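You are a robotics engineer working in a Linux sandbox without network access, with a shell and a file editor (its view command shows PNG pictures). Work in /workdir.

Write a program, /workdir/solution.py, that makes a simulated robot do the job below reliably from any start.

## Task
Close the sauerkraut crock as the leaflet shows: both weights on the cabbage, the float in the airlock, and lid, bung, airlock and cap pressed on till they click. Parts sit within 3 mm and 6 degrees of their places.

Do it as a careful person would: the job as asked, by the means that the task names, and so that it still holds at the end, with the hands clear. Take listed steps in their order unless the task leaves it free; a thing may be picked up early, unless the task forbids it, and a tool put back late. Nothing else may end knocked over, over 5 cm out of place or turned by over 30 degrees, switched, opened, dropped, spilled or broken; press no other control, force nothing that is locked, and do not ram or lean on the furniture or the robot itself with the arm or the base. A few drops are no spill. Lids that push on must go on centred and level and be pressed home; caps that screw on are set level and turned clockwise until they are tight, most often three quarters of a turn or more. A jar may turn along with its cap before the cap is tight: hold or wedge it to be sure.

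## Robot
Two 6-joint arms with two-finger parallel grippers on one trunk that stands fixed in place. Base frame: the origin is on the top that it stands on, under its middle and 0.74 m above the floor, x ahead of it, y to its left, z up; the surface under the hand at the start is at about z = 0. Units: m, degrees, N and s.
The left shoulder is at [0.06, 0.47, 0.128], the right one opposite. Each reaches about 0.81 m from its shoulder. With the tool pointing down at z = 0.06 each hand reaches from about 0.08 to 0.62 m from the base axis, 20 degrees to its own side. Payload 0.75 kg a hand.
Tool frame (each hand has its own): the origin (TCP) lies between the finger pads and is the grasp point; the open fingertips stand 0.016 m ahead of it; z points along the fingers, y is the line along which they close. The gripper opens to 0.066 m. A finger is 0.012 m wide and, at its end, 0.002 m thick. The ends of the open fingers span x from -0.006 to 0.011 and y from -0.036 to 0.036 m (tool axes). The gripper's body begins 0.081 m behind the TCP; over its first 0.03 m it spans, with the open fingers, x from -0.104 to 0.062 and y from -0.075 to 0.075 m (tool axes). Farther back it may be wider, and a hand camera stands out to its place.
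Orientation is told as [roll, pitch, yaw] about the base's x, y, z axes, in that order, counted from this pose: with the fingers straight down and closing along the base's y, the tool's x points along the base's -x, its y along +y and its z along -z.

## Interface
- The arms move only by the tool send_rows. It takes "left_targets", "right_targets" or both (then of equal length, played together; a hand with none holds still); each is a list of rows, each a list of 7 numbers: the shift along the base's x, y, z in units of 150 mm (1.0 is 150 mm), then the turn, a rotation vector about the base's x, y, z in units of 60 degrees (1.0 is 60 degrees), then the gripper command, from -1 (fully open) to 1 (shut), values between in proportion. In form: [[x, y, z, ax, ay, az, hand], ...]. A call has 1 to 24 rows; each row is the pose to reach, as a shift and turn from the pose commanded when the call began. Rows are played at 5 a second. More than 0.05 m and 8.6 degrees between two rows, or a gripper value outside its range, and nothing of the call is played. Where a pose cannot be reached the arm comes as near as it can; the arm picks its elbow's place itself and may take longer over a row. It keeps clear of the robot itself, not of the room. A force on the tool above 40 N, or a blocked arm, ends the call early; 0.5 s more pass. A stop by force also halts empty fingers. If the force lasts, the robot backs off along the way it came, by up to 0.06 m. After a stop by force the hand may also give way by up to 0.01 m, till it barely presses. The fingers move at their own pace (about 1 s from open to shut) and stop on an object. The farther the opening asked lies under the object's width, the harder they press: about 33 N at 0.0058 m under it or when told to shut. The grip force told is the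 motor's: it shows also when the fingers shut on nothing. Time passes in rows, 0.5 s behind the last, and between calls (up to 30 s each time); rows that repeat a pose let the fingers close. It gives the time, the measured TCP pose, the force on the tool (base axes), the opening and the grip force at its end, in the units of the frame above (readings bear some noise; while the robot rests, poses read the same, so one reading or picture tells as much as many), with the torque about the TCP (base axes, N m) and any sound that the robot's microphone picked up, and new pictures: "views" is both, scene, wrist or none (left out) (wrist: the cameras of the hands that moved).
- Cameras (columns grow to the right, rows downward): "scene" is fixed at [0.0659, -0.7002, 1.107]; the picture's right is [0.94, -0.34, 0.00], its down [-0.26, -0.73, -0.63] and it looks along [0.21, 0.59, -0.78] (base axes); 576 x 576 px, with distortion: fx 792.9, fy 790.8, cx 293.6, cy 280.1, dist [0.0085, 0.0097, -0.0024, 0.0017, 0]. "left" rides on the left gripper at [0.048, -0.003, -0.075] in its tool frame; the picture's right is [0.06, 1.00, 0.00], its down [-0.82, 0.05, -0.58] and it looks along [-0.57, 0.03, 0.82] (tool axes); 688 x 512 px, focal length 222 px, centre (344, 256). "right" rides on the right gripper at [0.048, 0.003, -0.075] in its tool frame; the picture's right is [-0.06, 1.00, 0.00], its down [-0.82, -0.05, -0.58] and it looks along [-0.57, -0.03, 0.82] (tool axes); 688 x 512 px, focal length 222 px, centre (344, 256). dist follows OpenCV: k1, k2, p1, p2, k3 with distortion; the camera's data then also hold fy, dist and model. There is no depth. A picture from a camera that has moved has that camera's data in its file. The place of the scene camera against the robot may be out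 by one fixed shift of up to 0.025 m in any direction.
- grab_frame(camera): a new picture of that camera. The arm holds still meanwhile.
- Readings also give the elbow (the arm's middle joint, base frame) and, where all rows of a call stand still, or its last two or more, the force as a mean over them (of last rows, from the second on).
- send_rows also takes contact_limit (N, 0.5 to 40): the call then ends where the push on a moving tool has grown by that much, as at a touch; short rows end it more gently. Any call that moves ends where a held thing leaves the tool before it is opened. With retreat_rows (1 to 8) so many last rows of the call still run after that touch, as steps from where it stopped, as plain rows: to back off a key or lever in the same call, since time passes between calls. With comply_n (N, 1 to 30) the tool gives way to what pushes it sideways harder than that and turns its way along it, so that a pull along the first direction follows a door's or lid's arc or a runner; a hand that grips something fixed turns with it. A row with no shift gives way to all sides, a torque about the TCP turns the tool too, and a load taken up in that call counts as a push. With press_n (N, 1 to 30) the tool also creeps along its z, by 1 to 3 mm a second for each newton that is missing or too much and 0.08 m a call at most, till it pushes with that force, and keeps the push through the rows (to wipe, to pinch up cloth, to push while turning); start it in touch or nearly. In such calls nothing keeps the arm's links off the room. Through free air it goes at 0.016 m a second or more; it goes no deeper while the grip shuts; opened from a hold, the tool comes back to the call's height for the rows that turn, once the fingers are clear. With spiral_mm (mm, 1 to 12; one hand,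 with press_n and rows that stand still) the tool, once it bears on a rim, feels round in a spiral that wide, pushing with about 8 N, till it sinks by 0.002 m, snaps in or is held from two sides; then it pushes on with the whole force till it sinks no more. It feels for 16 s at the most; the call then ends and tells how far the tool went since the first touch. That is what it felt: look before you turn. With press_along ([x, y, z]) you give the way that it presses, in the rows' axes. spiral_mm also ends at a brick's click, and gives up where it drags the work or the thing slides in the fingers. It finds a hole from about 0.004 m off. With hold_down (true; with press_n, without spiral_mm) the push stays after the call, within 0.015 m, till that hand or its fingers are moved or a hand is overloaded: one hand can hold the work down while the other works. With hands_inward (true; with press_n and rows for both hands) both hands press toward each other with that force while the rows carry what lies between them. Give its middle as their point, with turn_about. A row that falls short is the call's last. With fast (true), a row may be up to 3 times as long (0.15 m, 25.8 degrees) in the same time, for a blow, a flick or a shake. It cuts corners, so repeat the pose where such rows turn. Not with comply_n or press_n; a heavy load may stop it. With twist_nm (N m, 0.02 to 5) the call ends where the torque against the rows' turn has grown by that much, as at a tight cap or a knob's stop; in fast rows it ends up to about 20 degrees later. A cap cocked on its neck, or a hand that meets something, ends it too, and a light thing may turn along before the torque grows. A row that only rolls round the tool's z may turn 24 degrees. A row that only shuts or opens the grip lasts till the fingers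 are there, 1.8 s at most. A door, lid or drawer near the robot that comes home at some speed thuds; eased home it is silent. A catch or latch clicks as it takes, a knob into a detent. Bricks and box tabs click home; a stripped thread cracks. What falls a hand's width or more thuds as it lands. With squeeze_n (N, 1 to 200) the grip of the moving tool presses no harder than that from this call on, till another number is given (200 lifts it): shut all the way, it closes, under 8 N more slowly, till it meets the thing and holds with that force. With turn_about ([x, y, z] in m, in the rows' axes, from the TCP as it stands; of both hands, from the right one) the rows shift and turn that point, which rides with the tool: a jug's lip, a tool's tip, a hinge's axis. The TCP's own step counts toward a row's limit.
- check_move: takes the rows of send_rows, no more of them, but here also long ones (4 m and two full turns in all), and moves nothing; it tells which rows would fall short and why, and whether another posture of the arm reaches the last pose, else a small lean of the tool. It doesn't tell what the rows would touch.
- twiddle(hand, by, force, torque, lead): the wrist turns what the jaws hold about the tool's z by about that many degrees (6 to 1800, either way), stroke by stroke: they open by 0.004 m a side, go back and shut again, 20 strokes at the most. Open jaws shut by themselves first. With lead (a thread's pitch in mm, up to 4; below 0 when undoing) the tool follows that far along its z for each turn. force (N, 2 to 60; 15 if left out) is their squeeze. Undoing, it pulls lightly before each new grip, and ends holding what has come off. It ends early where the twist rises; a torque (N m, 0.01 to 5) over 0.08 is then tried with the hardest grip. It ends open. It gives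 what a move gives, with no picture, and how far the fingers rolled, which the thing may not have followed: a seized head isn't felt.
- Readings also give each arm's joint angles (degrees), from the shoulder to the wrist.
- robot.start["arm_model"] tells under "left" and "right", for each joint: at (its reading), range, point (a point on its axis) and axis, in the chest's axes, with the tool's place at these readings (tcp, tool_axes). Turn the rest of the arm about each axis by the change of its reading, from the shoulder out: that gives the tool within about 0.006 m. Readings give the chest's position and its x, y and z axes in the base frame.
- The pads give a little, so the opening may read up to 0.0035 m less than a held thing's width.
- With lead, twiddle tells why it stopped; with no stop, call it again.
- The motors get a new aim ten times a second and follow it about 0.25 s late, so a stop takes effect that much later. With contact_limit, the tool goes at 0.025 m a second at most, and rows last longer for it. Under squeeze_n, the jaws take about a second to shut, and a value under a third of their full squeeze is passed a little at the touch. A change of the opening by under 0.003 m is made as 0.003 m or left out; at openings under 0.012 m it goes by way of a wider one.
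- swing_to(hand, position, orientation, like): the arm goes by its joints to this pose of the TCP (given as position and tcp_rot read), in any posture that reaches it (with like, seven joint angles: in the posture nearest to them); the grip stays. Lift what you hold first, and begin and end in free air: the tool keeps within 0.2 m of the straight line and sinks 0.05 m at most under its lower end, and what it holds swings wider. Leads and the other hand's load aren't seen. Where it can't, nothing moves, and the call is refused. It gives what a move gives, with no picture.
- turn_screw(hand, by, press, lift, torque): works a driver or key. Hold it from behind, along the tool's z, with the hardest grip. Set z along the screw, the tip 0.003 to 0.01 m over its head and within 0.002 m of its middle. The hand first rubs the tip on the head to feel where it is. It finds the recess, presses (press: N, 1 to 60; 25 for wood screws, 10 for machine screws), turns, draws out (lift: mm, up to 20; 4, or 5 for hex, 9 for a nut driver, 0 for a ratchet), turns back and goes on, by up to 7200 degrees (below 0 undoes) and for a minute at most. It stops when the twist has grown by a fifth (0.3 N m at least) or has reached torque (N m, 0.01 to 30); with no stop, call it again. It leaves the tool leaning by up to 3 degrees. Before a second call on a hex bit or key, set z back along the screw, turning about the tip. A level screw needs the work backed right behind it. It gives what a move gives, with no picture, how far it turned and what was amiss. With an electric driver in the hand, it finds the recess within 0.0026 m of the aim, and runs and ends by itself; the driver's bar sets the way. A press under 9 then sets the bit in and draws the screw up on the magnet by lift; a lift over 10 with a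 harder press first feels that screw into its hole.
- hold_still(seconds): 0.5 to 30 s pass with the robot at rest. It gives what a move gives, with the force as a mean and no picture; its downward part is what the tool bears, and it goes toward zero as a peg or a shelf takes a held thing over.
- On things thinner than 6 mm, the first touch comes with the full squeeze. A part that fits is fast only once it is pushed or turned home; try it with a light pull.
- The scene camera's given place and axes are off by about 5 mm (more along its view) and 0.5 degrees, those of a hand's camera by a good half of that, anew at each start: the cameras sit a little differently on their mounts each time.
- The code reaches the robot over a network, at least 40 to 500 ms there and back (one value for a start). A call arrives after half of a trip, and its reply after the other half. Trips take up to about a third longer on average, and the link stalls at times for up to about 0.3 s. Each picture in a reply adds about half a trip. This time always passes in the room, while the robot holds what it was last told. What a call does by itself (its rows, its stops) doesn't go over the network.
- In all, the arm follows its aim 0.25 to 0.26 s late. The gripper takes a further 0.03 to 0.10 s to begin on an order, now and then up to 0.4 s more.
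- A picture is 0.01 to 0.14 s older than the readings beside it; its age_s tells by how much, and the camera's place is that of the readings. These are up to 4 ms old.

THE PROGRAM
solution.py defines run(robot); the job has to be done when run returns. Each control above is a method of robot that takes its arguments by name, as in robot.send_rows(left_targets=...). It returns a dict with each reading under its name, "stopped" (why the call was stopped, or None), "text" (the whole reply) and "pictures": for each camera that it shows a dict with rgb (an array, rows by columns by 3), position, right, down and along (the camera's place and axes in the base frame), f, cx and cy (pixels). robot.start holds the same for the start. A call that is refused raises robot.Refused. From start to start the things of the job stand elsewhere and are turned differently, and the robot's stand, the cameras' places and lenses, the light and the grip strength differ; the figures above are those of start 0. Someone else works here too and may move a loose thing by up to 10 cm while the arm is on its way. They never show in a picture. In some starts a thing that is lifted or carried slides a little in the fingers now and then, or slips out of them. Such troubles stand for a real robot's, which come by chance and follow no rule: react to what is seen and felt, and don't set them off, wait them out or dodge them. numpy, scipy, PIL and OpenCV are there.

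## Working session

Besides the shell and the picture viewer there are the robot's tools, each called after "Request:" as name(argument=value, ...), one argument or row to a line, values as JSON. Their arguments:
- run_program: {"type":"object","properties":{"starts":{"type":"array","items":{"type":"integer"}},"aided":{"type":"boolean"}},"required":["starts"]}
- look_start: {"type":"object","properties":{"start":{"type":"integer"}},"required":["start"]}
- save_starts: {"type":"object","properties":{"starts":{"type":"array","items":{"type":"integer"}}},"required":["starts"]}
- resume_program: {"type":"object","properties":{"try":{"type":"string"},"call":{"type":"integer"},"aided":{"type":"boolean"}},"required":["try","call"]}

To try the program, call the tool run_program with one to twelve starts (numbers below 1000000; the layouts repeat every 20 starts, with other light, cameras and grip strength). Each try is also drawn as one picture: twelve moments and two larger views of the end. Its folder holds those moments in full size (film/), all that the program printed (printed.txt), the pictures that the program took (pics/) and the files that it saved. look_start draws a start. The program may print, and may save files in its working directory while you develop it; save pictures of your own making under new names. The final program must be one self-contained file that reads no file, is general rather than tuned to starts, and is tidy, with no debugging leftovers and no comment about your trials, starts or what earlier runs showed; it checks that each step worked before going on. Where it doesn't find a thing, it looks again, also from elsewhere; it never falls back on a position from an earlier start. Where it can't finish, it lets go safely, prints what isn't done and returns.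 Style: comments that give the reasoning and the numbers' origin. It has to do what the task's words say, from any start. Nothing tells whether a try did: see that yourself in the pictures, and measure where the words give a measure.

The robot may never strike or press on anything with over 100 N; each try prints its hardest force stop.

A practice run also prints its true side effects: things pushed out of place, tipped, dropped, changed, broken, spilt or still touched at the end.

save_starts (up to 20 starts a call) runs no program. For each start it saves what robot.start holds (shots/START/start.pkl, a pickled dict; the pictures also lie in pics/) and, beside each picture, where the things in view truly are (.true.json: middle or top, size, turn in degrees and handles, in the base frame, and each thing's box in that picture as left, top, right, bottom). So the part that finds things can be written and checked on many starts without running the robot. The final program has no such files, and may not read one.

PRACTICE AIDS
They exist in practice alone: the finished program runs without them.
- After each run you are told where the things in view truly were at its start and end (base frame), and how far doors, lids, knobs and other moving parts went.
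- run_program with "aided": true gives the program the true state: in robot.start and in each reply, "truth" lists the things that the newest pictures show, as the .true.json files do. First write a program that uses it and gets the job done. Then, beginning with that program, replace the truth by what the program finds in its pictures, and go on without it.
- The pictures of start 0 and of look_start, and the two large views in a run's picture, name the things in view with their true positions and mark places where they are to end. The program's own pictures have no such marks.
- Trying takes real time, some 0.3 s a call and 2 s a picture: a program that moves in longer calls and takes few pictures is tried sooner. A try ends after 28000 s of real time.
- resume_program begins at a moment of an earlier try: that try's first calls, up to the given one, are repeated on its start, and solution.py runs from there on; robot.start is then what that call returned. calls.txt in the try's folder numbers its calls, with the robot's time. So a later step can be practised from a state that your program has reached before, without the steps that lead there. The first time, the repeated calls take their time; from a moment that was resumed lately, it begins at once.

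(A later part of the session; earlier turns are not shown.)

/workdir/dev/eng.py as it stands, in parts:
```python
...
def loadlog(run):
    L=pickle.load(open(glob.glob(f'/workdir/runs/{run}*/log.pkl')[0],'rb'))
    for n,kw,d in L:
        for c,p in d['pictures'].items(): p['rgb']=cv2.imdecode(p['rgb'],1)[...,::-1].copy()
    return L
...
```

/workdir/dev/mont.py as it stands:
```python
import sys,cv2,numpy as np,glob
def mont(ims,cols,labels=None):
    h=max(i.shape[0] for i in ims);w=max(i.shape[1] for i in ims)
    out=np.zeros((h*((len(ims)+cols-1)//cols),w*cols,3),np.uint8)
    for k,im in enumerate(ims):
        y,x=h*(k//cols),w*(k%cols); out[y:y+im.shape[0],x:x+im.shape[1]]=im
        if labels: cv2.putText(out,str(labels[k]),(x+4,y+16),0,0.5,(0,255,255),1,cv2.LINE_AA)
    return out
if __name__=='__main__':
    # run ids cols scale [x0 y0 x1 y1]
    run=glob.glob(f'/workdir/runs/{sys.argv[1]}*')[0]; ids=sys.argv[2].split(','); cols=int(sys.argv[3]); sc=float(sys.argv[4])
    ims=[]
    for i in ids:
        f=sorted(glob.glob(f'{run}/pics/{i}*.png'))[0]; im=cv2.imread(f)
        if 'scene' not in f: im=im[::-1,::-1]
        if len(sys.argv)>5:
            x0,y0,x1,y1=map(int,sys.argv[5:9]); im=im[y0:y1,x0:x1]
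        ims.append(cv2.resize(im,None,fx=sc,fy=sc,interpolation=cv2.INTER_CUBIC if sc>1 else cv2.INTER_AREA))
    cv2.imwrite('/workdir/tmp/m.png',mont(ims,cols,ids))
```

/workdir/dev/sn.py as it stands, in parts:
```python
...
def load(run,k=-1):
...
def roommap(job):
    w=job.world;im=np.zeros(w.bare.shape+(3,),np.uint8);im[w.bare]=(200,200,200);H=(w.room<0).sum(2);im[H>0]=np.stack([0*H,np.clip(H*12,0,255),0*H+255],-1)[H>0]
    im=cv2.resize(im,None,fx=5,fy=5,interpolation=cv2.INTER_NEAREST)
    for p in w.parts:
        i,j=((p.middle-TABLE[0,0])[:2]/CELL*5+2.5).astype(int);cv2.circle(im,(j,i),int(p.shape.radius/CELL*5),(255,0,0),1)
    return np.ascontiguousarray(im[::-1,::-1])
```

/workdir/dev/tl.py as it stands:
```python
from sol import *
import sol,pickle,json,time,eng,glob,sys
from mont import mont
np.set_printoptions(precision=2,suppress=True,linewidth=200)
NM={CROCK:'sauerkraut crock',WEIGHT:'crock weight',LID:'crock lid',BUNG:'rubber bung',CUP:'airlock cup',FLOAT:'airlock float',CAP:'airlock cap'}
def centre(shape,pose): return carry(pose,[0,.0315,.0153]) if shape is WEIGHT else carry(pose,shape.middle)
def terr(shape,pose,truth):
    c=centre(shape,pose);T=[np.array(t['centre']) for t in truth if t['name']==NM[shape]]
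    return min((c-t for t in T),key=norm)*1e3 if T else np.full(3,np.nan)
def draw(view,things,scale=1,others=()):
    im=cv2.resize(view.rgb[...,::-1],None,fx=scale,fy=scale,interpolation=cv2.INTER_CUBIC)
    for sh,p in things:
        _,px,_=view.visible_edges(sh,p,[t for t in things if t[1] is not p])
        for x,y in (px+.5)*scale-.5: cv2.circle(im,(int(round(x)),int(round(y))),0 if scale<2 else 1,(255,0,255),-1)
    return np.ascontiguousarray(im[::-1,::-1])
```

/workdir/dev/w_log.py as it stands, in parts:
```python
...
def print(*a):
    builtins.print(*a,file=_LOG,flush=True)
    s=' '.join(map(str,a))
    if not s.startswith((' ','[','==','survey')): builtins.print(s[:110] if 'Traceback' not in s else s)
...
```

```bash
cd /workdir/dev; sed -n 270,520p src/70_job.py
```

```text
        self.look(arm, part)

    def set_aside(self, arm, places):
        shape, goal = arm.load.shape, self.best_goal(arm, places)
        if goal is None:
            raise Setback(f"there is no place to lay the {shape.name} down")
        self.go_to(arm, raised(goal, 0.03) @ inv(arm.in_hand))
        self.look(arm)
        if arm.lower(goal @ inv(arm.in_hand), carry(arm.in_hand, shape.middle), within=4 * MM, step=9 * MM) > 5 * MM:
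            raise Setback(f"the {shape.name} met something on its way down to the table")
        self.leave(arm, levelled(shape, arm.tool @ arm.in_hand, RESTS[shape]), NUDGED)

    # -- the leaflet's steps --------------------------------------------------

    def on_axis(self, height):
        return shift(carry(self.crock.pose, Z * height))

    def goals_for(self, step):
        """The poses in which to let the part go.  The first weight may be turned any way; the second faces it."""
        if step.shape is not WEIGHT:
            return [self.on_axis(step.release)]
        if self.fitted:
            return [self.on_axis(step.release) @ turn(2, yaw_of(self.fitted[0].pose) + np.pi)]
        return self.on_axis(step.release) @ SPINS

    def loose(self, shape):
        return [part for part in self.world.parts if part.shape is shape and part not in self.fitted]

    def sits(self, part, step, within):
        """Whether a part lies within this distance of its place, and within the task's 6 degrees less a margin."""
        facing = step.shape is WEIGHT and self.fitted and part is not self.fitted[0]
        yaw = yaw_of(self.fitted[0].pose) + np.pi if facing else yaw_of(part.pose)
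        miss = between(part.pose @ shift(part.shape.middle),
                       self.on_axis(step.seat) @ turn(2, yaw) @ shift(part.shape.middle))
        return (length_of(miss) < [within, 5 * DEG]).all()

    def plan_for(self, step):
        goals, parts = self.goals_for(step), self.loose(step.shape)
        # One that lies amiss in the crock is in the way of the other.
        parts = [part for part in parts if part.middle[2] > CABBAGE][:1] or parts
        options = [self.planner.plans(part, HOLDS[step.shape], goals) for part in parts]
        if len(options) == 2:
            # The turn of the first weight has to suit the second too.
            costs = np.minimum([[plan.cost for plan in plans] for plans in options], 2 * AWKWARD)
            totals = 1.01 * costs + np.roll(costs[::-1], len(goals) // 2, axis=1)
            return sum(options, [])[totals.argmin()]
        return min(options[0], key=lambda plan: plan.cost)

    def vantage(self, arm, hover):
        """A pose beside this one from which the crock shows past the lid.  The hand tilts only if it has to."""
        ways, tilts = np.tile(SPINS[::3, :3, 0], (3, 1)), np.repeat([0, -25 * DEG, 25 * DEG], len(SPINS[::3]))
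        tools = shift(0.18 * ways + np.outer(abs(np.sin(tilts)), Z) * LID.radius) @ hover @ turn(1, tilts)
        room = self.planner.room_for(carry(tools @ arm.in_hand, np.vstack(LID.pieces))).min(-1)
        costs = self.planner.effort(arm, tools, arm.gap) + 10 * abs(tilts) + 100 * (room < 0.025)
        view = copy.copy(self.view)
        for index, tool in enumerate(tools):
            view.tool, view.pose = tool, tool @ self.world.seat[arm.side]
            costs[index] += 2000 / (1 + view.in_sight(CROCK, self.crock.pose, [(LID, tool @ arm.in_hand)]))
        return tools[costs.argmin()] if np.isfinite(costs.min()) else hover

    def insert(self, arm, step, goal):
        """Bring the load over its seat, lower it in and, if it is a push fit, press it home."""
        part, clicks, release = arm.load, arm.clicks, goal[2, 3] - self.crock.pose[2, 3]

        def over(height, aside=(0, 0)):
            """The tool's pose with the load at this height, and this far off the axis along the camera's view."""
            tool = self.on_axis(height) @ turn(2, yaw_of(goal)) @ inv(arm.in_hand)
            across = tool[:3, 1] * [1, 1, 0]
            return shift(aside[0] * np.cross(across, Z) + aside[1] * across) @ tool

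        wanted = [self.crock]
        if step.shape is LID:
            # The lid hides the crock once it is over it, so the last look at the crock is from beside it.
            self.go_to(arm, self.vantage(arm, over(step.mouth + 0.045)))
            self.look(arm, wanted.pop())
        self.go_to(arm, over(step.mouth + 0.04))
        self.look(arm, *wanted)
        # A weight passes the rim a little towards the crock's middle, where it has room to spare.
        inset = shift(-2 * MM * goal[:3, 1] * (step.shape is WEIGHT))
        entered = max(release + 2.5 * MM, step.mouth - 0.012)
        for probe in PROBES:
            arm.lower(inset @ over(step.mouth + 7 * MM, probe), arm.in_hand[:3, 3], step=9 * MM)
            self.look(arm, *wanted)
            depth = step.mouth - entered - arm.lower(inset @ over(entered, probe), arm.in_hand[:3, 3])
            if depth > 3 * MM:
                break
            arm.rise(0.025)
        else:
            raise Setback(f"the {step.shape.name} keeps catching on an edge")
        short = arm.lower(over(release, probe), arm.in_hand[:3, 3], within=2 * MM if step.push else MM)
        if step.shape is FLOAT and abs(release + short - TUBE_TOP) < 4 * MM < short:
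            # Its two ends look alike, but only the open one goes over the airlock's inner tube.
            arm.in_hand = arm.in_hand @ shift(FLOAT.middle) @ turn(0, np.pi) @ shift(-FLOAT.middle)
            raise Setback("the float is upside down")
        if short > 4 * MM and not step.push:
            raise Setback(f"the {step.shape.name} doesn't go all the way in")
        if step.push and arm.clicks == clicks:
            arm.set_gap(0)
            arm.press(PAD, short + 4 * MM)
        if step.push and arm.clicks > clicks:
            self.fasten(part, step)
            self.let_go(arm)
            self.look(arm, self.crock)
        else:
            self.leave(arm, self.on_axis(step.seat) @ turn(2, yaw_of(goal)), ASKEW if step.push else NUDGED)

    def push_home(self, part, step):
        """Press on a part with the fingertips, which can push harder than the pads can hold."""
        gap, height = step.push
        leans = np.arange(-40, 41, 10) * DEG
        # A leaning finger bears with a corner of its end.
        spots = FINGER_MIDDLE + FINGER_TIP * Z + np.outer(np.sign(leans) * PAD_ASIDE, X)
        tools = self.on_axis(height) @ SPINS[:, None] @ aimed(np.zeros(3), 0, leans) @ shift(-spots)
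        costs = np.array([self.planner.effort(arm, tools, gap, [self.crock, part]) for arm in self.arms])
        if not np.isfinite(costs.min()):
            raise Setback(f"neither hand can press on the {step.shape.name}")
        side, spin, lean = np.unravel_index(costs.argmin(), costs.shape)
        arm, grip = self.arms[side], inv(self.crock.pose) @ tools[spin, lean]
        arm.set_gap(OPEN_GAP)
        self.go_to(arm, raised(self.crock.pose @ grip, 0.04))
        self.look(arm, self.crock, part)
        arm.set_gap(gap)
        clicks = arm.clicks
        short = arm.lower(self.crock.pose @ grip, spots[lean])
        if arm.clicks == clicks and short < 0.01:
            arm.press(spots[lean], short + 6 * MM, shove=True)
        if arm.clicks == clicks:
            raise Setback(f"the {step.shape.name} doesn't click")
        self.world.remove(part)
        self.fasten(part, step)
        arm.rise(0.045)
        arm.set_gap(OPEN_GAP)
        self.look(arm, self.crock)

    def fasten(self, part, step):
        """A part that has clicked is one with the crock from now on, and what it covers can be forgotten."""
        self.world.remove(self.crock)
        for covered in set(self.fitted) & set(self.world.parts):
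            self.world.remove(covered)
        self.crock.shape = self.crock.shape.topped(part.shape, step.seat)
        self.crock.restart(levelled(self.crock.shape, self.crock.pose, [np.eye(4)]), NUDGED)
        self.world.add(self.crock)
        self.fitted.append(part)

    def find_all(self, step):
        """Make sure that the crock and the parts for this step are known."""
        if self.crock not in self.world.parts:
            self.find_crock()
        held = sum(bool(arm.load) for arm in self.arms)
        while len(self.loose(step.shape)) + held < STEPS[len(self.fitted):].count(step):
            floor = step.seat if step.shape in (WEIGHT, LID) else LID_TOP
            rests = RESTS[step.shape] + [raised(rest, floor) for rest in RESTS[step.shape]]
            rests.append(raised(resting(step.shape, UPRIGHT), step.seat))
            self.search(step.shape, rests, self.last_seen.get(step.shape, self.on_axis(step.seat)))

    def fetch(self, step):
        """Take a part for this step; or, where that is awkward, first lay it somewhere better."""
        goals, plan = self.goals_for(step), self.plan_for(step)
        relay = self.planner.relay(plan.part, goals) if plan.cost > AWKWARD else plan
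        if not np.isfinite(min(plan.cost, relay.cost)):
            raise Setback(f"neither hand can take the {step.shape.name} to its place")
        if relay.cost < plan.cost:
            self.take(relay)
            self.look(relay.arm)
            self.set_aside(relay.arm, [relay.goal])
        else:
            self.take(plan)
            self.chosen = plan.goal

    def attempt(self, step, tries):
        """Get one move further with a step, from whatever state things are in."""
        self.find_all(step)
        arm = next((arm for arm in self.arms if arm.load), None)
        if arm:
            self.look(arm)
            goals = [self.chosen] if step.shape is WEIGHT and not self.fitted else self.goals_for(step)
            goal = self.best_goal(arm, goals, min(6 * MM, step.mouth - step.release - 6 * MM))
            tries["insert"] += 1
            # After two goes in vain, a fresh grip may do better.
            if goal is None or tries["insert"] > 2:
                return self.set_aside(arm, self.planner.spare_places(arm.load))
            return self.insert(arm, step, goal)
        tries["insert"] = 0
        for part in self.loose(step.shape):
            # Once it is down, only a weight has room to lie more than the task's 3 mm off its place.
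            if self.sits(part, step, 2.6 * MM if step.shape is WEIGHT else 6 * MM):
                if not step.push:
                    return self.fitted.append(part)
                if tries["push"] < 2:
                    tries["push"] += 1
                    return self.push_home(part, step)
        tries["push"] = 0
        return self.fetch(step)

    def recover(self, setback):
        """Note what is missing, and get the hands clear of what went wrong."""
        if isinstance(setback, Missing) and setback.part in self.world.parts:
            self.last_seen[setback.part.shape] = setback.part.pose
            self.world.remove(setback.part)
        for arm in filter(self.away, self.arms):
            self.planner.shunned.append(arm.tool)
            arm.send([arm.aim] * 3)
            if arm.load and arm.gap < arm.width / 2:
                self.last_seen[arm.load.shape], arm.load = arm.tool @ arm.in_hand, None
            if not arm.load and arm.grip == 1:
                arm.set_gap(arm.gap + RELEASE)
            arm.rise(np.clip(CLEAR_HEIGHT - arm.tool[2, 3], 0, 0.04))
            if not arm.load:
                arm.set_gap(OPEN_GAP)

    def persist(self, action, done, limit):
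        """Repeat an action, recovering from its setbacks, until it is done or clearly in vain."""
        setbacks = Counter()
        for _ in range(limit):
            if done() or max(setbacks.values(), default=0) > REPEATS:
                break
            try:
                if self.setback:
                    self.recover(self.setback)
                self.setback = None
                action()
            except (Setback, np.linalg.LinAlgError) as setback:
                print(f"Setback: {setback}")
                setbacks[str(setback)] += 1
                self.setback = setback
        return done()

    def withdraw(self):
        """Lay down what is still held, and park both hands."""
        for arm in self.arms:
            if arm.load:
                self.set_aside(arm, self.planner.spare_places(arm.load))
        for arm in self.arms:
            self.park(arm)

    def work(self):
        self.persist(self.survey, lambda: self.world.parts, 3)
        for number, step in enumerate(STEPS):
            tries = Counter()
            if not self.persist(lambda: self.attempt(step, tries), lambda: len(self.fitted) > number, ATTEMPTS):
                break
        clear = self.persist(self.withdraw, lambda: not any(arm.load or self.away(arm) for arm in self.arms), 4)
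        left = [step.shape.name for step in STEPS[len(self.fitted):]]
        print(f"Not done: {', '.join(left)}." if left else "The crock is closed.")
        if not clear:
            print("Not done: getting both hands empty and clear.")


def run(robot):
    Job(robot).work()
```

View /workdir/runs/026_start333/pics/000_scene.png

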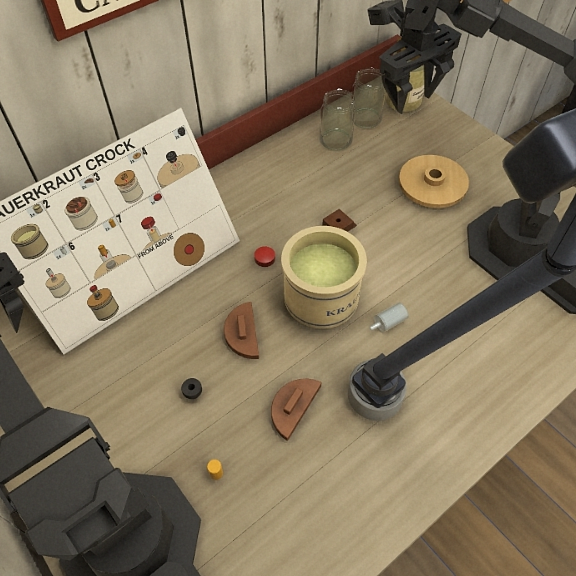

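```bash
cd /workdir; cat runs/026_start333/pics/000_scene.json; echo; grep -n "leant\|blocked" runs/026_start333/detail.txt | head -20; grep -n -B12 -A3 "leant" runs/026_start333/detail.txt | head -70 | cut -c1-260; ls runs/026_start333/film
```

```text
{"position": [-0.2694, 0.4091, 1.036], "right": [-0.6347, -0.7728, 0.0], "down": [-0.6321, 0.5191, -0.5753], "along": [0.4446, -0.3652, -0.8179], "f": 615.3, "cx": 293.6, "cy": 280.1, "fy": 613.7, "dist": [0.0085, 0.0097, -0.0024, 0.0017, 0], "model": "radial", "age_s": 0.043}
57:  [154] send_rows: stopped in row 9 (left hand): the arm was blocked (upper arm on something outside); the commanded pose is now the measured one ['the left upper arm leant on something, up to 62 N', 'hardest press of base, trunk or arm so far: 61 N']
58:Setback: the left arm was stopped: stopped in row 9 (left hand): the arm was blocked (upper arm on something outside); the commanded pose is now the measured one
59:  [155] send_rows: None ['the left upper arm leant on something, up to 16 N', 'hardest press of base, trunk or arm so far: 61 N']
60:  [156] send_rows: None ['the left upper arm leant on something, up to 23 N', 'hardest press of base, trunk or arm so far: 61 N']
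61:  [157] send_rows: None ['the left upper arm leant on something, up to 23 N', 'hardest press of base, trunk or arm so far: 61 N']
64:  [159] send_rows: stopped in row 4 (left hand): the arm was blocked (upper arm on something outside); the commanded pose is now the measured one ['the left upper arm leant on something, up to 54 N', 'hardest press of base, trunk or arm so far: 61 N']
65:Setback: the left arm was stopped: stopped in row 4 (left hand): the arm was blocked (upper arm on something outside); the commanded pose is now the measured one
66:  [160] send_rows: None ['the left upper arm leant on something, up to 7 N', 'hardest press of base, trunk or arm so far: 61 N']
72:  [164] send_rows: stopped in row 4 (left hand): the arm was blocked (upper arm on something outside); the commanded pose is now the measured one ['the left upper arm leant on something, up to 47 N', 'hardest press of base, trunk or arm so far: 61 N']
73:Setback: the left arm was stopped: stopped in row 4 (left hand): the arm was blocked (upper arm on something outside); the commanded pose is now the measured one
74:  [165] send_rows: None ['the left upper arm leant on something, up to 34 N', 'hardest press of base, trunk or arm so far: 61 N']
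79:  [169] send_rows: stopped in row 4 (left hand): the arm was blocked (upper arm on something outside); the commanded pose is now the measured one ['the left upper arm leant on something, up to 47 N', 'hardest press of base, trunk or arm so far: 61 N']
80:Setback: the left arm was stopped: stopped in row 4 (left hand): the arm was blocked (upper arm on something outside); the commanded pose is now the measured one
81:  [170] send_rows: None ['the left upper arm leant on something, up to 11 N', 'hardest press of base, trunk or arm so far: 61 N']
86:  [174] send_rows: stopped in row 4 (left hand): the arm was blocked (upper arm on something outside); the commanded pose is now the measured one ['the left upper arm leant on something, up to 65 N', 'hardest press of base, trunk or arm so far: 64 N']
87:Setback: the left arm was stopped: stopped in row 4 (left hand): the arm was blocked (upper arm on something outside); the commanded pose is now the measured one
88:  [175] send_rows: None ['the left upper arm leant on something, up to 12 N', 'hardest press of base, trunk or arm so far: 64 N']
94:  [179] send_rows: stopped in row 4 (left hand): the arm was blocked (upper arm on something outside); the commanded pose is now the measured one ['the left upper arm leant on something, up to 46 N', 'hardest press of base, trunk or arm so far: 64 N']
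95:Setback: the left arm was stopped: stopped in row 4 (left hand): the arm was blocked (upper arm on something outside); the commanded pose is now the measured one
96:  [180] send_rows: None ['the left upper arm leant on something, up to 12 N', 'hardest press of base, trunk or arm so far: 64 N']
45-[128] t249 look r gap 45.4 | held lid err[ 1.4 -0.5 -0.1] tilt 0.4/1 sup 0.96 slid [ 0. -0.  0.]mm [-0. -0. -0.]deg
46-   lower 1.7 from [-0.   0.6 31.6] via [-0.4 -0.5 23. ] [ 0.8 -0.5 14.6] [0.3 0.2 5.1] [-0.7  0.1  2.3] [-0.8  0.2  1.7] [-0.6  0.5  1.7] ang [ 0.4 -0.2 -0.2] F[ 2.7  4.5 -0.1]
47-[135] t256 look r gap 45.4 | held lid err[ 1.9 -0.7  0.3] tilt 0.5/0 sup 0.96 slid [ 0. -0. -0.]mm [0. 0. 0.]deg
48-   lower 0.4 from [-0.4  0.6 14.4] via [0.  0.8 7.3] [-0.1  0.4  3.3] [ 0.  -0.7  0.4] ang [-0.2 -0.3 -0.1] F[0.2 1.3 0.8]
49-   lower 1.2 from [ 0.  -0.7  2.9] via [-0.   0.1  2.1] [0.5 0.3 1.2] [0.5 0.2 1.2] [0.5 0.2 1.2] ang [ 0.  -0.4 -0.1] F[1.1 1.9 8.3]
50-     press [ 0.   0.  -0.1]mm [ 0.2 -0.1  0.1]deg F[ 1.7  1.3 12.2] gap 45.4
51-     press [-0.1  0.1 -0.2]mm [ 0.3 -0.1  0.1]deg F[ 0.1 -2.2 15.5] gap 45.4
52-  [146] send_rows: None ['heard: snap']
53-     press [ 0.1 -0.5 -1.9]mm [0.3 0.1 0. ]deg F[ 0.5 -0.6 19.6] gap 45.4
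54-     press [ 0.2 -0.5 -1.9]mm [ 0.2  0.2 -0.1]deg F[-0.1 -3.6  7.3] gap 45.4
55-[151] t279 look r gap 66.1 | crock err[ 1.4 -0.3 -0.3] tilt 0.2/0 sup 0.98
56-== take bung left  2.3 lean 22 at [214. 255.  14.] to [222. -61. 149.]
57:  [154] send_rows: stopped in row 9 (left hand): the arm was blocked (upper arm on something outside); the commanded pose is now the measured one ['the left upper arm leant on something, up to 62 N', 'hardest press of base, trunk or arm so far: 61 N']
58-Setback: the left arm was stopped: stopped in row 9 (left hand): the arm was blocked (upper arm on something outside); the commanded pose is now the measured one
59:  [155] send_rows: None ['the left upper arm leant on something, up to 16 N', 'hardest press of base, trunk or arm so far: 61 N']
60:  [156] send_rows: None ['the left upper arm leant on something, up to 23 N', 'hardest press of base, trunk or arm so far: 61 N']
61:  [157] send_rows: None ['the left upper arm leant on something, up to 23 N', 'hardest press of base, trunk or arm so far: 61 N']
62-== take bung left  2.3 lean 22 at [214. 255.  14.] to [222. -61. 149.]
63-  [158] send_rows: None ['hardest press of base, trunk or arm so far: 61 N']
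64:  [159] send_rows: stopped in row 4 (left hand): the arm was blocked (upper arm on something outside); the commanded pose is now the measured one ['the left upper arm leant on something, up to 54 N', 'hardest press of base, trunk or arm so far: 61 N']
65-Setback: the left arm was stopped: stopped in row 4 (left hand): the arm was blocked (upper arm on something outside); the commanded pose is now the measured one
66:  [160] send_rows: None ['the left upper arm leant on something, up to 7 N', 'hardest press of base, trunk or arm so far: 61 N']
67-  [161] send_rows: None ['hardest press of base, trunk or arm so far: 61 N']
68-   glide miss [ 1.5 -1.4  9.2]mm [-0.8 -1.1  0.2]deg F[-1.8  2.6 -4.2]
69-  [162] send_rows: None ['hardest press of base, trunk or arm so far: 61 N']
70-== take bung left  2.3 lean 22 at [214. 255.  14.] to [222. -61. 149.]
71-  [163] send_rows: None ['hardest press of base, trunk or arm so far: 61 N']
72:  [164] send_rows: stopped in row 4 (left hand): the arm was blocked (upper arm on something outside); the commanded pose is now the measured one ['the left upper arm leant on something, up to 47 N', 'hardest press of base, trunk or arm so far: 61 N']
73-Setback: the left arm was stopped: stopped in row 4 (left hand): the arm was blocked (upper arm on something outside); the commanded pose is now the measured one
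74:  [165] send_rows: None ['the left upper arm leant on something, up to 34 N', 'hardest press of base, trunk or arm so far: 61 N']
75-  [166] send_rows: None ['hardest press of base, trunk or arm so far: 61 N']
76-  [167] send_rows: None ['hardest press of base, trunk or arm so far: 61 N']
77-== take bung left  2.3 lean 22 at [214. 255.  14.] to [222. -61. 149.]
78-  [168] send_rows: None ['hardest press of base, trunk or arm so far: 61 N']
79:  [169] send_rows: stopped in row 4 (left hand): the arm was blocked (upper arm on something outside); the commanded pose is now the measured one ['the left upper arm leant on something, up to 47 N', 'hardest press of base, trunk or arm so far: 61 N']
80-Setback: the left arm was stopped: stopped in row 4 (left hand): the arm was blocked (upper arm on something outside); the commanded pose is now the measured one
81:  [170] send_rows: None ['the left upper arm leant on something, up to 11 N', 'hardest press of base, trunk or arm so far: 61 N']
82-  [171] send_rows: None ['hardest press of base, trunk or arm so far: 61 N']
83-  [172] send_rows: None ['hardest press of base, trunk or arm so far: 61 N']
84-== take bung left  2.3 lean 22 at [214. 255.  14.] to [222. -61. 149.]
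85-  [173] send_rows: None ['hardest press of base, trunk or arm so far: 61 N']
86:  [174] send_rows: stopped in row 4 (left hand): the arm was blocked (upper arm on something outside); the commanded pose is now the measured one ['the left upper arm leant on something, up to 65 N', 'hardest press of base, trunk or arm so far: 64 N']
87-Setback: the left arm was stopped: stopped in row 4 (left hand): the arm was blocked (upper arm on something outside); the commanded pose is now the measured one
88:  [175] send_rows: None ['the left upper arm leant on something, up to 12 N', 'hardest press of base, trunk or arm so far: 64 N']
89-  [176] send_rows: None ['hardest press of base, trunk or arm so far: 64 N']
90-   glide miss [ 0.2 -0.5  9.8]mm [-0.8 -1.  -0.4]deg F[-3.2  0.7 -5. ]
91-  [177] send_rows: None ['hardest press of base, trunk or arm so far: 64 N']
92-== take bung left  2.3 lean 22 at [214. 255.  14.] to [222. -61. 149.]
93-  [178] send_rows: None ['hardest press of base, trunk or arm so far: 64 N']
94:  [179] send_rows: stopped in row 4 (left hand): the arm was blocked (upper arm on something outside); the commanded pose is now the measured one ['the left upper arm leant on something, up to 46 N', 'hardest press of base, trunk or arm so far: 64 N']
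95-Setback: the left arm was stopped: stopped in row 4 (left hand): the arm was blocked (upper arm on something outside); the commanded pose is now the measured one
96:  [180] send_rows: None ['the left upper arm leant on something, up to 12 N', 'hardest press of base, trunk or arm so far: 64 N']
97-  [181] send_rows: None ['hardest press of base, trunk or arm so far: 64 N']
98-   glide miss [ 2.3 -2.1  9.5]mm [-0.9 -1.   0.1]deg F[-2.2  3.4 -4.1]
99-  [182] send_rows: None ['hardest press of base, trunk or arm so far: 64 N']
100-== take bung left  2.3 lean 22 at [214. 255.  14.] to [222. -61. 149.]
101-  [183] send_rows: None ['hardest press of base, trunk or arm so far: 64 N']
102:  [184] send_rows: stopped in row 4 (left hand): the arm was blocked (upper arm on something outside); the commanded pose is now the measured one ['the left upper arm leant on something, up to 61 N', 'hardest press of base, trunk or arm so far: 64 N']
103-Setback: the left arm was stopped: stopped in row 4 (left hand): the arm was blocked (upper arm on something outside); the commanded pose is now the measured one
104:  [185] send_rows: None ['the left upper arm leant on something, up to 16 N', 'hardest press of base, trunk or arm so far: 64 N']
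105-  [186] send_rows: None ['hardest press of base, trunk or arm so far: 64 N']
106-   glide miss [ 0.7 -1.  18.1]mm [-1.  -1.3 -0.3]deg F[-1.4  4.1 -3.5]
107-  [187] send_rows: None ['hardest press of base, trunk or arm so far: 64 N']
00_0s.png
01_25s.png
02_43s.png
03_69s.png
04_103s.png
05_122s.png
06_147s.png
07_175s.png
08_210s.png
09_262s.png
10_307s.png
11_347s.png
```

```bash
cd /workdir/dev; cat ov.py | head -40; cat eng.py | head -30; cat sn.py; cat w_log.py
```

```text
# python3 ov.py RUN calls cols scale [x0 y0 x1 y1]   overlay of the believed state
from tl import *
import os
SH={s.name:s for s in NM}
_s=CROCK;SH['crock135']=CROCK
for _t in STEPS:
    if _t.push: _s=_s.topped(_t.shape,_t.seat);SH['crock%d'%round(_s.height*1e3)]=_s
def states(run):
    f=glob.glob(f'/workdir/runs/{run}*')[0]+'/states.pkl'
    return pickle.load(open(f if os.path.exists(f) else '/workdir/tmp/rp/states.pkl','rb'))
def getview(L,S,i):
    k=[k for k in S if k[0]==i][0];st=S[k];v=View(st['side'],L[i][2]['pictures'][st['side']],st['gap']);v.pose,v.tool=st['pose'],st['tool']
    v.masked=np.unpackbits(st['masked']).reshape(512,688)>0;v.carried=[(SH[n],p) for n,p in st['carried']]
    return v,[(SH[n],p) for n,p,_ in st['things']]+v.carried
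if __name__=='__main__':
    L=eng.loadlog(sys.argv[1]);S=states(sys.argv[1]);sc=float(sys.argv[4]);ims=[];ids=sys.argv[2].split(',')
    for i in ids:
        raw=i.endswith('r');i=int(i.rstrip('r'))
        if any(k[0]==i for k in S): v,th=getview(L,S,i);im=draw(v,[] if raw else th,sc)
        else: im=cv2.resize(list(L[i][2]['pictures'].values())[0]['rgb'][::-1,::-1,::-1],None,fx=sc,fy=sc,interpolation=cv2.INTER_CUBIC)
        if len(sys.argv)>5: x0,y0,x1,y1=[int(int(a)*sc) for a in sys.argv[5:9]];im=im[y0:y1,x0:x1]
        ims.append(im)
    cv2.imwrite('/workdir/tmp/m.png',mont(ims,int(sys.argv[3]),ids))
import pickle, glob, json, numpy as np, cv2
from scipy.spatial.transform import Rotation as Rot
from scipy.optimize import least_squares
from scipy.ndimage import gaussian_filter1d
np.set_printoptions(precision=4,suppress=True,linewidth=170)
R0=np.diag([-1.,1,-1])
def rv(v): return Rot.from_rotvec(v).as_matrix()
def logr(R): return Rot.from_matrix(R).as_rotvec()
def eul(r): return Rot.from_euler('xyz',r,degrees=True).as_matrix()@R0
def T(R,p):
    M=np.eye(4);M[:3,:3]=R;M[:3,3]=p;return M
inv=np.linalg.inv
def ap(M,P): return P@M[:3,:3].T+M[:3,3]
def loadlog(run):
    L=pickle.load(open(glob.glob(f'/workdir/runs/{run}*/log.pkl')[0],'rb'))
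    for n,kw,d in L:
        for c,p in d['pictures'].items(): p['rgb']=cv2.imdecode(p['rgb'],1)[...,::-1].copy()
    return L
class View:
    def __init__(s,p):
        s.rgb=p['rgb'];s.img=p['rgb'].astype(np.float32);s.f=p['f'];s.fy=p.get('fy',p['f']);s.c=np.array([p['cx'],p['cy']])-0.5
        R=np.array([p['right'],p['down'],p['along']]).T;u,_,vt=np.linalg.svd(R);s.pose=T(u@vt,p['position'])
        s.dist=p.get('dist')
        s.dark=cv2.dilate((cv2.GaussianBlur(s.img,(0,0),1).max(2)<55).astype(np.uint8),np.ones((7,7)))
    def proj(s,Pc):
        x=Pc[...,:2]/np.maximum(Pc[...,2:],1e-3)
        if s.dist is not None:
            k1,k2,p1,p2,k3=s.dist;r2=np.minimum((x**2).sum(-1,keepdims=True),4);a,b=x[...,:1],x[...,1:]
            x=x*(1+k1*r2+k2*r2**2)+np.concatenate([2*p1*a*b+p2*(r2+2*a*a),p1*(r2+2*b*b)+2*p2*a*b],-1)
        return x*[s.f,s.fy]+s.c
from tl import *
import io
class Stub:
    class Refused(Exception): pass
def snaps(run):
    f=open(glob.glob(f'/workdir/runs/{run}*')[0]+'/snaps.pkl','rb');out=[]
    while f.peek(1):
        x=pickle.load(f);out+=x if isinstance(x,list) else [x]
    return out
def load(run,k=-1):
    call,b=snaps(run)[k]
    class U(pickle.Unpickler):
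        def persistent_load(s,n): return None if n=='robot' else getattr(sol,n)
    d=U(io.BytesIO(b)).load();job=Job.__new__(Job);w=job.world=World();vars(w).update(d['world'])
    def part(v): p=Part.__new__(Part);vars(p).update(v);return p
    w.parts=[part(v) for v in w.parts];job.arms=[]
    for a in d['arms']:
        arm=Arm.__new__(Arm);vars(arm).update(a);arm.world=w;arm.load=arm.load and part(arm.load);job.arms.append(arm)
    job.planner=Planner(w,job.arms);job.planner.shunned=d['shunned'];job.crock=w.parts[d['crock']]
    job.fitted=[w.parts[i] if i is not None else Part(CAP,np.eye(4),FOUND) for i in d['fitted']]
    for st in STEPS[:len(job.fitted)]:
        if st.push: job.crock.shape=job.crock.shape.topped(st.shape,st.seat)
    job.call=call;return job
def roommap(job):
    w=job.world;im=np.zeros(w.bare.shape+(3,),np.uint8);im[w.bare]=(200,200,200);H=(w.room<0).sum(2);im[H>0]=np.stack([0*H,np.clip(H*12,0,255),0*H+255],-1)[H>0]
    im=cv2.resize(im,None,fx=5,fy=5,interpolation=cv2.INTER_NEAREST)
    for p in w.parts:
        i,j=((p.middle-TABLE[0,0])[:2]/CELL*5+2.5).astype(int);cv2.circle(im,(j,i),int(p.shape.radius/CELL*5),(255,0,0),1)
    return np.ascontiguousarray(im[::-1,::-1])

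import pickle, time, traceback, builtins, sys
_LOG=open('detail.txt','w')
def print(*a):
    builtins.print(*a,file=_LOG,flush=True)
    s=' '.join(map(str,a))
    if not s.startswith((' ','[','==','survey')): builtins.print(s[:110] if 'Traceback' not in s else s)
np.set_printoptions(precision=1,suppress=True,linewidth=200)
NM={CROCK:'sauerkraut crock',WEIGHT:'crock weight',LID:'crock lid',BUNG:'rubber bung',CUP:'airlock cup',FLOAT:'airlock float',CAP:'airlock cap'}
def centre(shape,pose): return carry(pose,[0,.0315,.0153]) if shape is WEIGHT else carry(pose,shape.middle)
class Rec:
    def __init__(s,robot):
        s.r=robot;s.start=robot.start;s.Refused=robot.Refused;s.log=[];s.truth=[];s.last=robot.start;s.rec('start',{},robot.start)
    def rec(s,name,kw,rep):
        d={k:v for k,v in rep.items() if k!='pictures'}
        d['pictures']={c:dict(p) for c,p in rep.get('pictures',{}).items()}
        for c,p in d['pictures'].items(): p['rgb']=cv2.imencode('.png',np.ascontiguousarray(p['rgb'][...,::-1]),[cv2.IMWRITE_PNG_COMPRESSION,1])[1]
        s.log.append((name,kw,d))
        if 'time_s' in rep: s.last=rep
        if rep.get('truth') and d['pictures']:
            names={t['name'] for t in rep['truth']};s.truth=rep['truth']+[t for t in s.truth if t['name'] not in names]
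        ex=[l for l in rep['text'].split('\n') if name!='grab_frame' and name!='start' and not l.startswith(('left_','right_','time_s','chest','left joints','right joints','truth','stops so far','head pan','stopped in'))]
        if ex or rep.get('stopped'): print(f'  [{len(s.log)-1}] {name}:',rep.get('stopped'),ex)
    def __getattr__(s,name):
        def f(**kw):
            rep=getattr(s.r,name)(**kw);s.rec(name,kw,rep);return rep
        return f
    def err(s,shape,pose):
        if shape.name=='crock': shape=CROCK
        c=centre(shape,pose);T=[t for t in s.truth if t['name']==NM[shape]]
        if not T: return ''
        t=min(T,key=lambda t:norm(c-t['centre']));return f"err{(c-t['centre'])*1e3} tilt {lean_of(pose)/DEG:.1f}/{t['tilt']}"
    def save(s): pickle.dump(s.log,open('log.pkl','wb'))
def fmt(tw): return f'{tw[:3]*1e3}mm {tw[3:]/DEG}deg'
_look=Job.look
def look(self,arm,*wanted):
    before=arm.in_hand;R=self.robot
    try: return _look(self,arm,*wanted)
    finally:
        s=f'[{len(R.log)-1}] t{R.last["time_s"]:.0f} look {arm.side[0]} gap {arm.gap*1e3:.1f}'
        for p in wanted: s+=f' | {p.shape.name} {R.err(p.shape,p.pose)} sup {LAST.get(p) and round(LAST[p].support,2)}'
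        if arm.load: s+=f' | held {arm.load.shape.name} {R.err(arm.load.shape,arm.tool@arm.in_hand)} sup {self._sup:.2f} slid {fmt(to_twist(inv(before)@arm.in_hand))}'
        print(s)
Job.look=look
LAST={}
_take=Job.take
def take(self,plan):
    print('== take',plan.part.shape.name,plan.arm.side,'ENDS'*(plan.hold is BY_ENDS),round(plan.cost,1),'lean',round(lean_of(plan.part.pose@plan.grasp@TOOL_DOWN)/DEG),'at',np.round(plan.part.middle*1e3),'to',np.round(plan.goal[:3,3]*1e3));_take(self,plan)
Job.take=take
_sits=Job.sits
def sits(self,part,step,w):
    r=_sits(self,part,step,w)
    if part.pose[2,3]>.05: print('   sits',part.shape.name,r,fmt(between(self.on_axis(step.seat),part.pose)))
    return r
Job.sits=sits
_refit=Job.refit_load
def refit(self,arm,view):
    self._sup=0;r=_refit(self,arm,view);self._sup=r.support;return r
Job.refit_load=refit
_glide=Arm.glide
def glide(self,tool,*a,**k):
    _glide(self,tool,*a,**k)
    if norm(between(tool,self.tool)[:3])>.008: print(f'   glide miss {fmt(between(tool,self.tool))} F{self.force}')
Arm.glide=glide
_lower=Arm.lower
def lower(self,tool,spot,*a,**k):
    n=len(self.robot.log);tr=[];_s=self.send
    def send(*aa,**kk):
        r=_s(*aa,**kk);tr.append(between(tool@shift(spot),self.tool@shift(spot))[:3]*1e3);return r
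    self.send=send;m0=between(tool@shift(spot),self.tool@shift(spot))
    try: r=_lower(self,tool,spot,*a,**k)
    finally: del self.send
    print(f'   lower {r*1e3:.1f} from {m0[:3]*1e3} via',*tr,f'ang {between(tool,self.tool)[3:]/DEG} F{self.force}');return r
Arm.lower=lower
_press=Arm.press
def press(self,spot,*a,**k):
    t0=self.tool@shift(spot);_s=self.send
    def send(*aa,**kk):
        r=_s(*aa,**kk);print(f'     press {fmt(between(t0,self.tool@shift(spot)))} F{self.force} gap {self.gap*1e3:.1f}');return r
    self.send=send
    try: return _press(self,spot,*a,**k)
    finally: del self.send
Arm.press=press
def report(job):
    for p in job.world.parts: print('  ',p.shape.name,np.round(p.middle*1e3),len(p.sightings),job.robot.err(p.shape,p.pose))
    e=job.world.errors;sd=np.sqrt(np.diag(job.world.covariance))
    for s in SIDES:
        i=UNKNOWNS[s];print('  ',s,'dq',np.round(e[i][:6]/DEG,2).tolist(),'sd',np.round(sd[i][:6]/DEG,2).tolist(),'mount',fmt(e[i][6:12]),'base',e[i][12:]*1e3,round(job.world.seat_support[s],2))
STATES={}
_update=World.update
def update(self,view,parts):
    r=_update(self,view,parts);LAST.update(r)
    if hasattr(view,'call'): STATES[view.call]=dict(side=view.side,pose=view.pose,tool=view.tool,gap=view.gap,masked=np.packbits(view.masked),things=[(p.shape.name+(str(round(p.shape.height*1e3)) if p.shape.name=='crock' else ''),p.pose,r.get(p) and (r[p].support,r[p].seen)) for p in self.parts],carried=[(s.name,p) for s,p in view.carried])
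    return r
World.update=update
_view_of=Job.view_of
def view_of(self,arm,picture):
    v=_view_of(self,arm,picture);v.call=(len(self.robot.log)-1,arm.side);return v
Job.view_of=view_of
_save=Rec.save
def save(s): _save(s);pickle.dump(STATES,open('states.pkl','wb'))
Rec.save=save

_survey=Job.survey
def survey(self):
    t=time.process_time();_survey(self);print('survey cpu',round(time.process_time()-t),self.robot.last['time_s']);report(self)
Job.survey=survey
_relocate=Job.relocate
def relocate(self,part,pose):
    print('   relocate',part.shape.name,fmt(between(part.pose,pose)));_relocate(self,part,pose)
Job.relocate=relocate
_search=Job.search
def search(self,*a,**k):
    n=len(self.robot.log);p=_search(self,*a,**k);print(f'   found [{n}..{len(self.robot.log)-1}]',p.shape.name,'level' if p.level else 'askew',np.round(p.middle*1e3),self.robot.err(p.shape,p.pose));return p
Job.search=search
_push=Job.push_home
def push_home(self,part,step):
    print('== push',part.shape.name);builtins.print('push',part.shape.name);_push(self,part,step)
Job.push_home=push_home
_aside=Job.set_aside
def set_aside(self,arm,places):
    print('== aside',arm.load.shape.name);builtins.print('aside',arm.load.shape.name);_aside(self,arm,places)
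Job.set_aside=set_aside
_insert=Job.insert
def insert(self,arm,step,goal):
    t=goal@inv(arm.in_hand);print('== insert',step.shape.name,'at',round(goal[2,3]*1e3,1),'q',np.round(self.world.joints(arm.side,t)[0]/DEG),'lean',round(lean_of(t@TOOL_DOWN)/DEG));_insert(self,arm,step,goal)
Job.insert=insert
SNAPS=open('snaps.pkl','wb')
def snapshot(job):
    import io
    names={id(v):k for k,v in globals().items() if isinstance(v,(Turned,HalfDisc)) or k in('FOUND','NUDGED','ASKEW')};names[id(job.robot)]='robot'
    class P(pickle.Pickler):
        def persistent_id(s,o): return names.get(id(o))
    b=io.BytesIO()
    P(b).dump(dict(world=vars(job.world)|dict(parts=[vars(p) for p in job.world.parts],past=[],cell_shades=[],room=job.world.room.astype(np.float32)),arms=[{k:(vars(v) if k=='load' and v else v) for k,v in vars(a).items() if k not in('world',)} for a in job.arms],
        crock=job.world.parts.index(job.crock) if job.crock in job.world.parts else None,fitted=[job.world.parts.index(p) if p in job.world.parts else None for p in job.fitted],shunned=job.planner.shunned))
    return b.getvalue()
_attempt=Job.attempt
def attempt(self,step,tries):
    sh=self.crock.shape;self.crock.shape=CROCK
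    try: pickle.dump((len(self.robot.log)-1,snapshot(self)),SNAPS);SNAPS.flush()
    except Exception as e: print('   snapshot',repr(e))
    self.crock.shape=sh;return _attempt(self,step,tries)
Job.attempt=attempt
_run=run
def run(robot):
    R=Rec(robot)
    try:
        _run(R);print('END MB',__import__('resource').getrusage(0).ru_maxrss//1024,'cpu',round(time.process_time()),'t',R.last['time_s'],'calls',len(R.log))
    except Exception: print(traceback.format_exc())
    finally: R.save()
```

```bash
cd /workdir/dev; python3 ov.py 026_start333 5r,9r,13r,16r,20r,23r 3 0.7; python3 - <<'E'
from sn import *
job=load('026_start333',-1);print(job.world.walls)
cv2.imwrite('/workdir/tmp/m2.png',roommap(job))
L=eng.loadlog('026_start333')
print(L[154][2]['text'])
print(L[0][2]['text'][:3000])
E
```

```text
(np.float64(-0.72), np.float64(0.74))
time_s: 288.4
left_position: [0.2621, 0.306, 0.1936]
left_tcp_rot: [3.9, -13.9, -51.8]
left_force: [-0.5, 0.3, -3.6]
left_torque: [-0.01, -0.12, 0.07]
left_finger_gap: 0.0599
left_grasp_force: 0.1
left_joint angles: [39.8, -27.8, 0.0, 124.4, -1.1, 69.1, -11.3]
left_elbow: [-0.0071, 0.526, 0.421]
right_position: [0.3196, -0.4506, 0.2884]
right_tcp_rot: [-1.0, 1.1, 70.7]
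right_force: [0.9, 1.2, 1.4]
right_torque: [-0.07, 0.08, 0.01]
right_finger_gap: 0.0661
right_grasp_force: 0.1
right_joint angles: [5.4, -17.9, 0.0, 97.1, -1.5, 100.4, -65.6]
right_elbow: [0.0239, -0.473, 0.4321]
left joints allow a turn about the tool's z of: [160.0, -180.0]
the left upper arm leant on something, up to 62 N
chest position: [-0.0, 0.0, 0.128]
chest axes: [[1.0, 0.0, 0.0], [0.0, 1.0, 0.0], [0.0, 0.0, 1.0]]
hardest press of base, trunk or arm so far: 61 N
stops so far: 1
stopped in row 9 (left hand): the arm was blocked (upper arm on something outside); the commanded pose is now the measured one
time_s: 0.0
left_position: [0.3003, 0.4703, 0.324]
left_tcp_rot: [0.1, 1.0, 0.3]
left_force: [0.7, -0.2, 0.0]
left_torque: [0.05, 0.01, 0.02]
left_finger_gap: 0.0661
left_grasp_force: 0.1
left_joint angles: [0.0, -19.0, 0.0, 91.1, -0.1, 109.0, 0.2]
left_elbow: [0.0189, 0.4699, 0.4312]
right_position: [0.2827, -0.3088, 0.3353]
right_tcp_rot: [-0.6, 0.8, 0.1]
right_force: [0.2, 0.0, -0.4]
right_torque: [0.01, 0.01, -0.02]
right_finger_gap: 0.0661
right_grasp_force: 0.1
right_joint angles: [35.9, -12.0, 0.0, 82.3, 0.0, 110.7, 35.8]
right_elbow: [0.0569, -0.4719, 0.4341]
chest position: [-0.0, 0.0, 0.128]
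chest axes: [[1.0, 0.0, 0.0], [0.0, 1.0, 0.0], [0.0, 0.0, 1.0]]Traceback (most recent call last):
  File "/workdir/dev/ov.py", line 20, in <module>
    else: im=cv2.resize(list(L[i][2]['pictures'].values())[0]['rgb'][::-1,::-1,::-1],None,fx=sc,fy=sc,interpolation=cv2.INTER_CUBIC)
                        ~~~~~~~~~~~~~~~~~~~~~~~~~~~~~~~~~~^^^
IndexError: list index out of range
```

View /workdir/tmp/m.png

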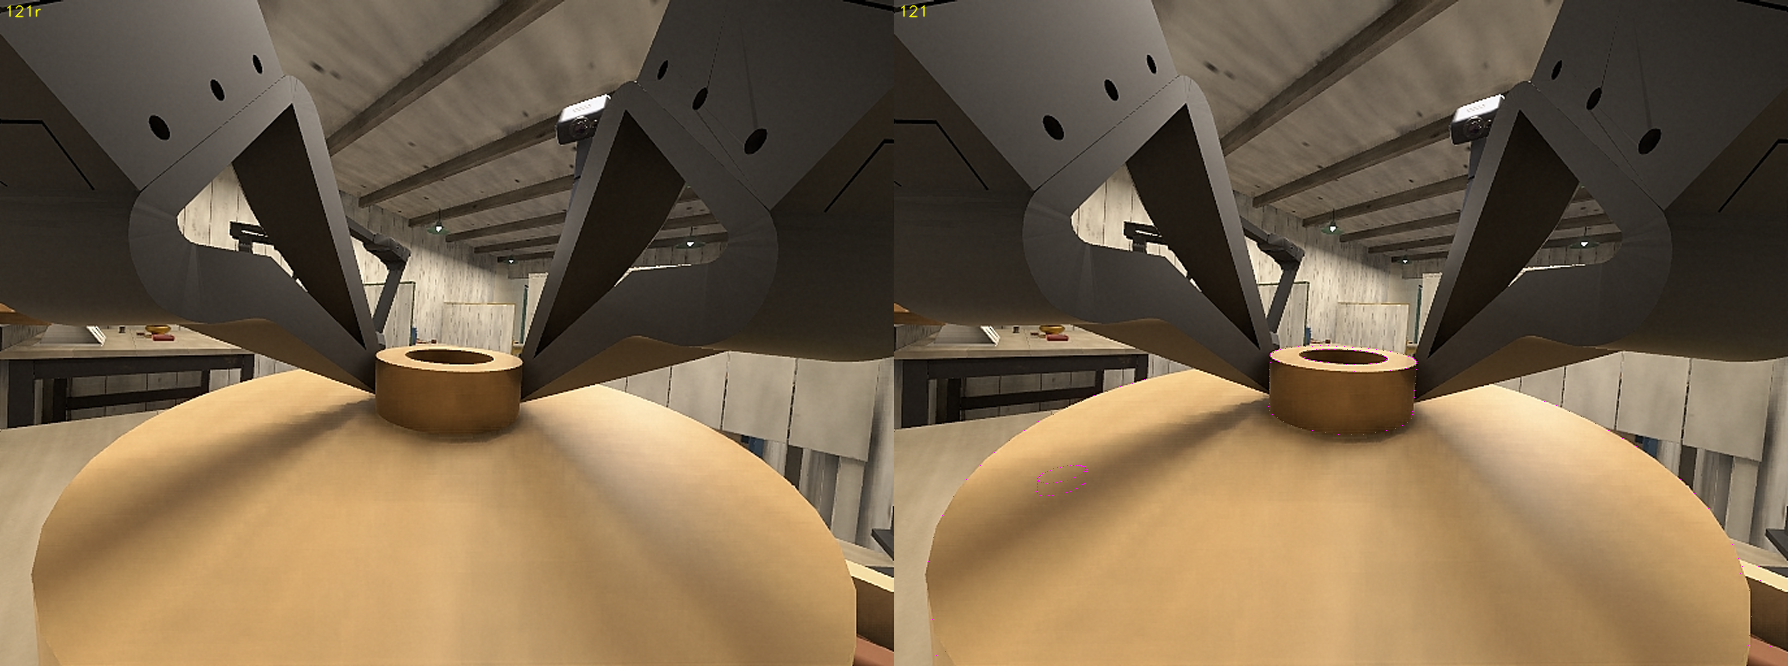

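View /workdir/runs/026_start333/film/10_307s.png

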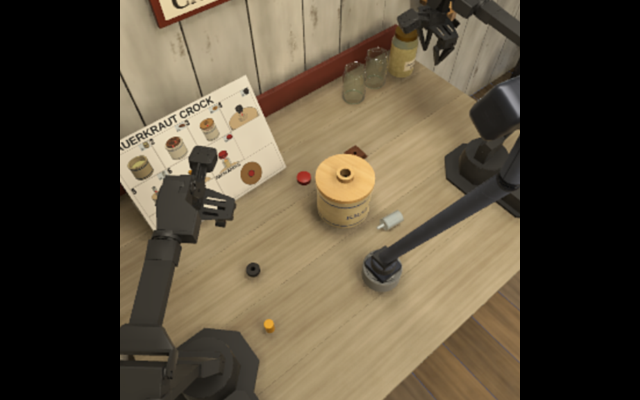

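```bash
cd /workdir/dev; python3 - <<'E'
from tl import *
ims=[];ids=[]
for f in ['000_left','005_left','009_left','013_left','016_left','020_left','023_left','044_right','041_right']:
    im=cv2.imread(f'/workdir/runs/026_start333/pics/{f}.png')[::-1,::-1]
    ims.append(cv2.resize(im,None,fx=.8,fy=.8,interpolation=cv2.INTER_AREA));ids.append(f)
cv2.imwrite('/workdir/tmp/m.png',mont(ims,3,ids))
E
```

```text
(no output)
```

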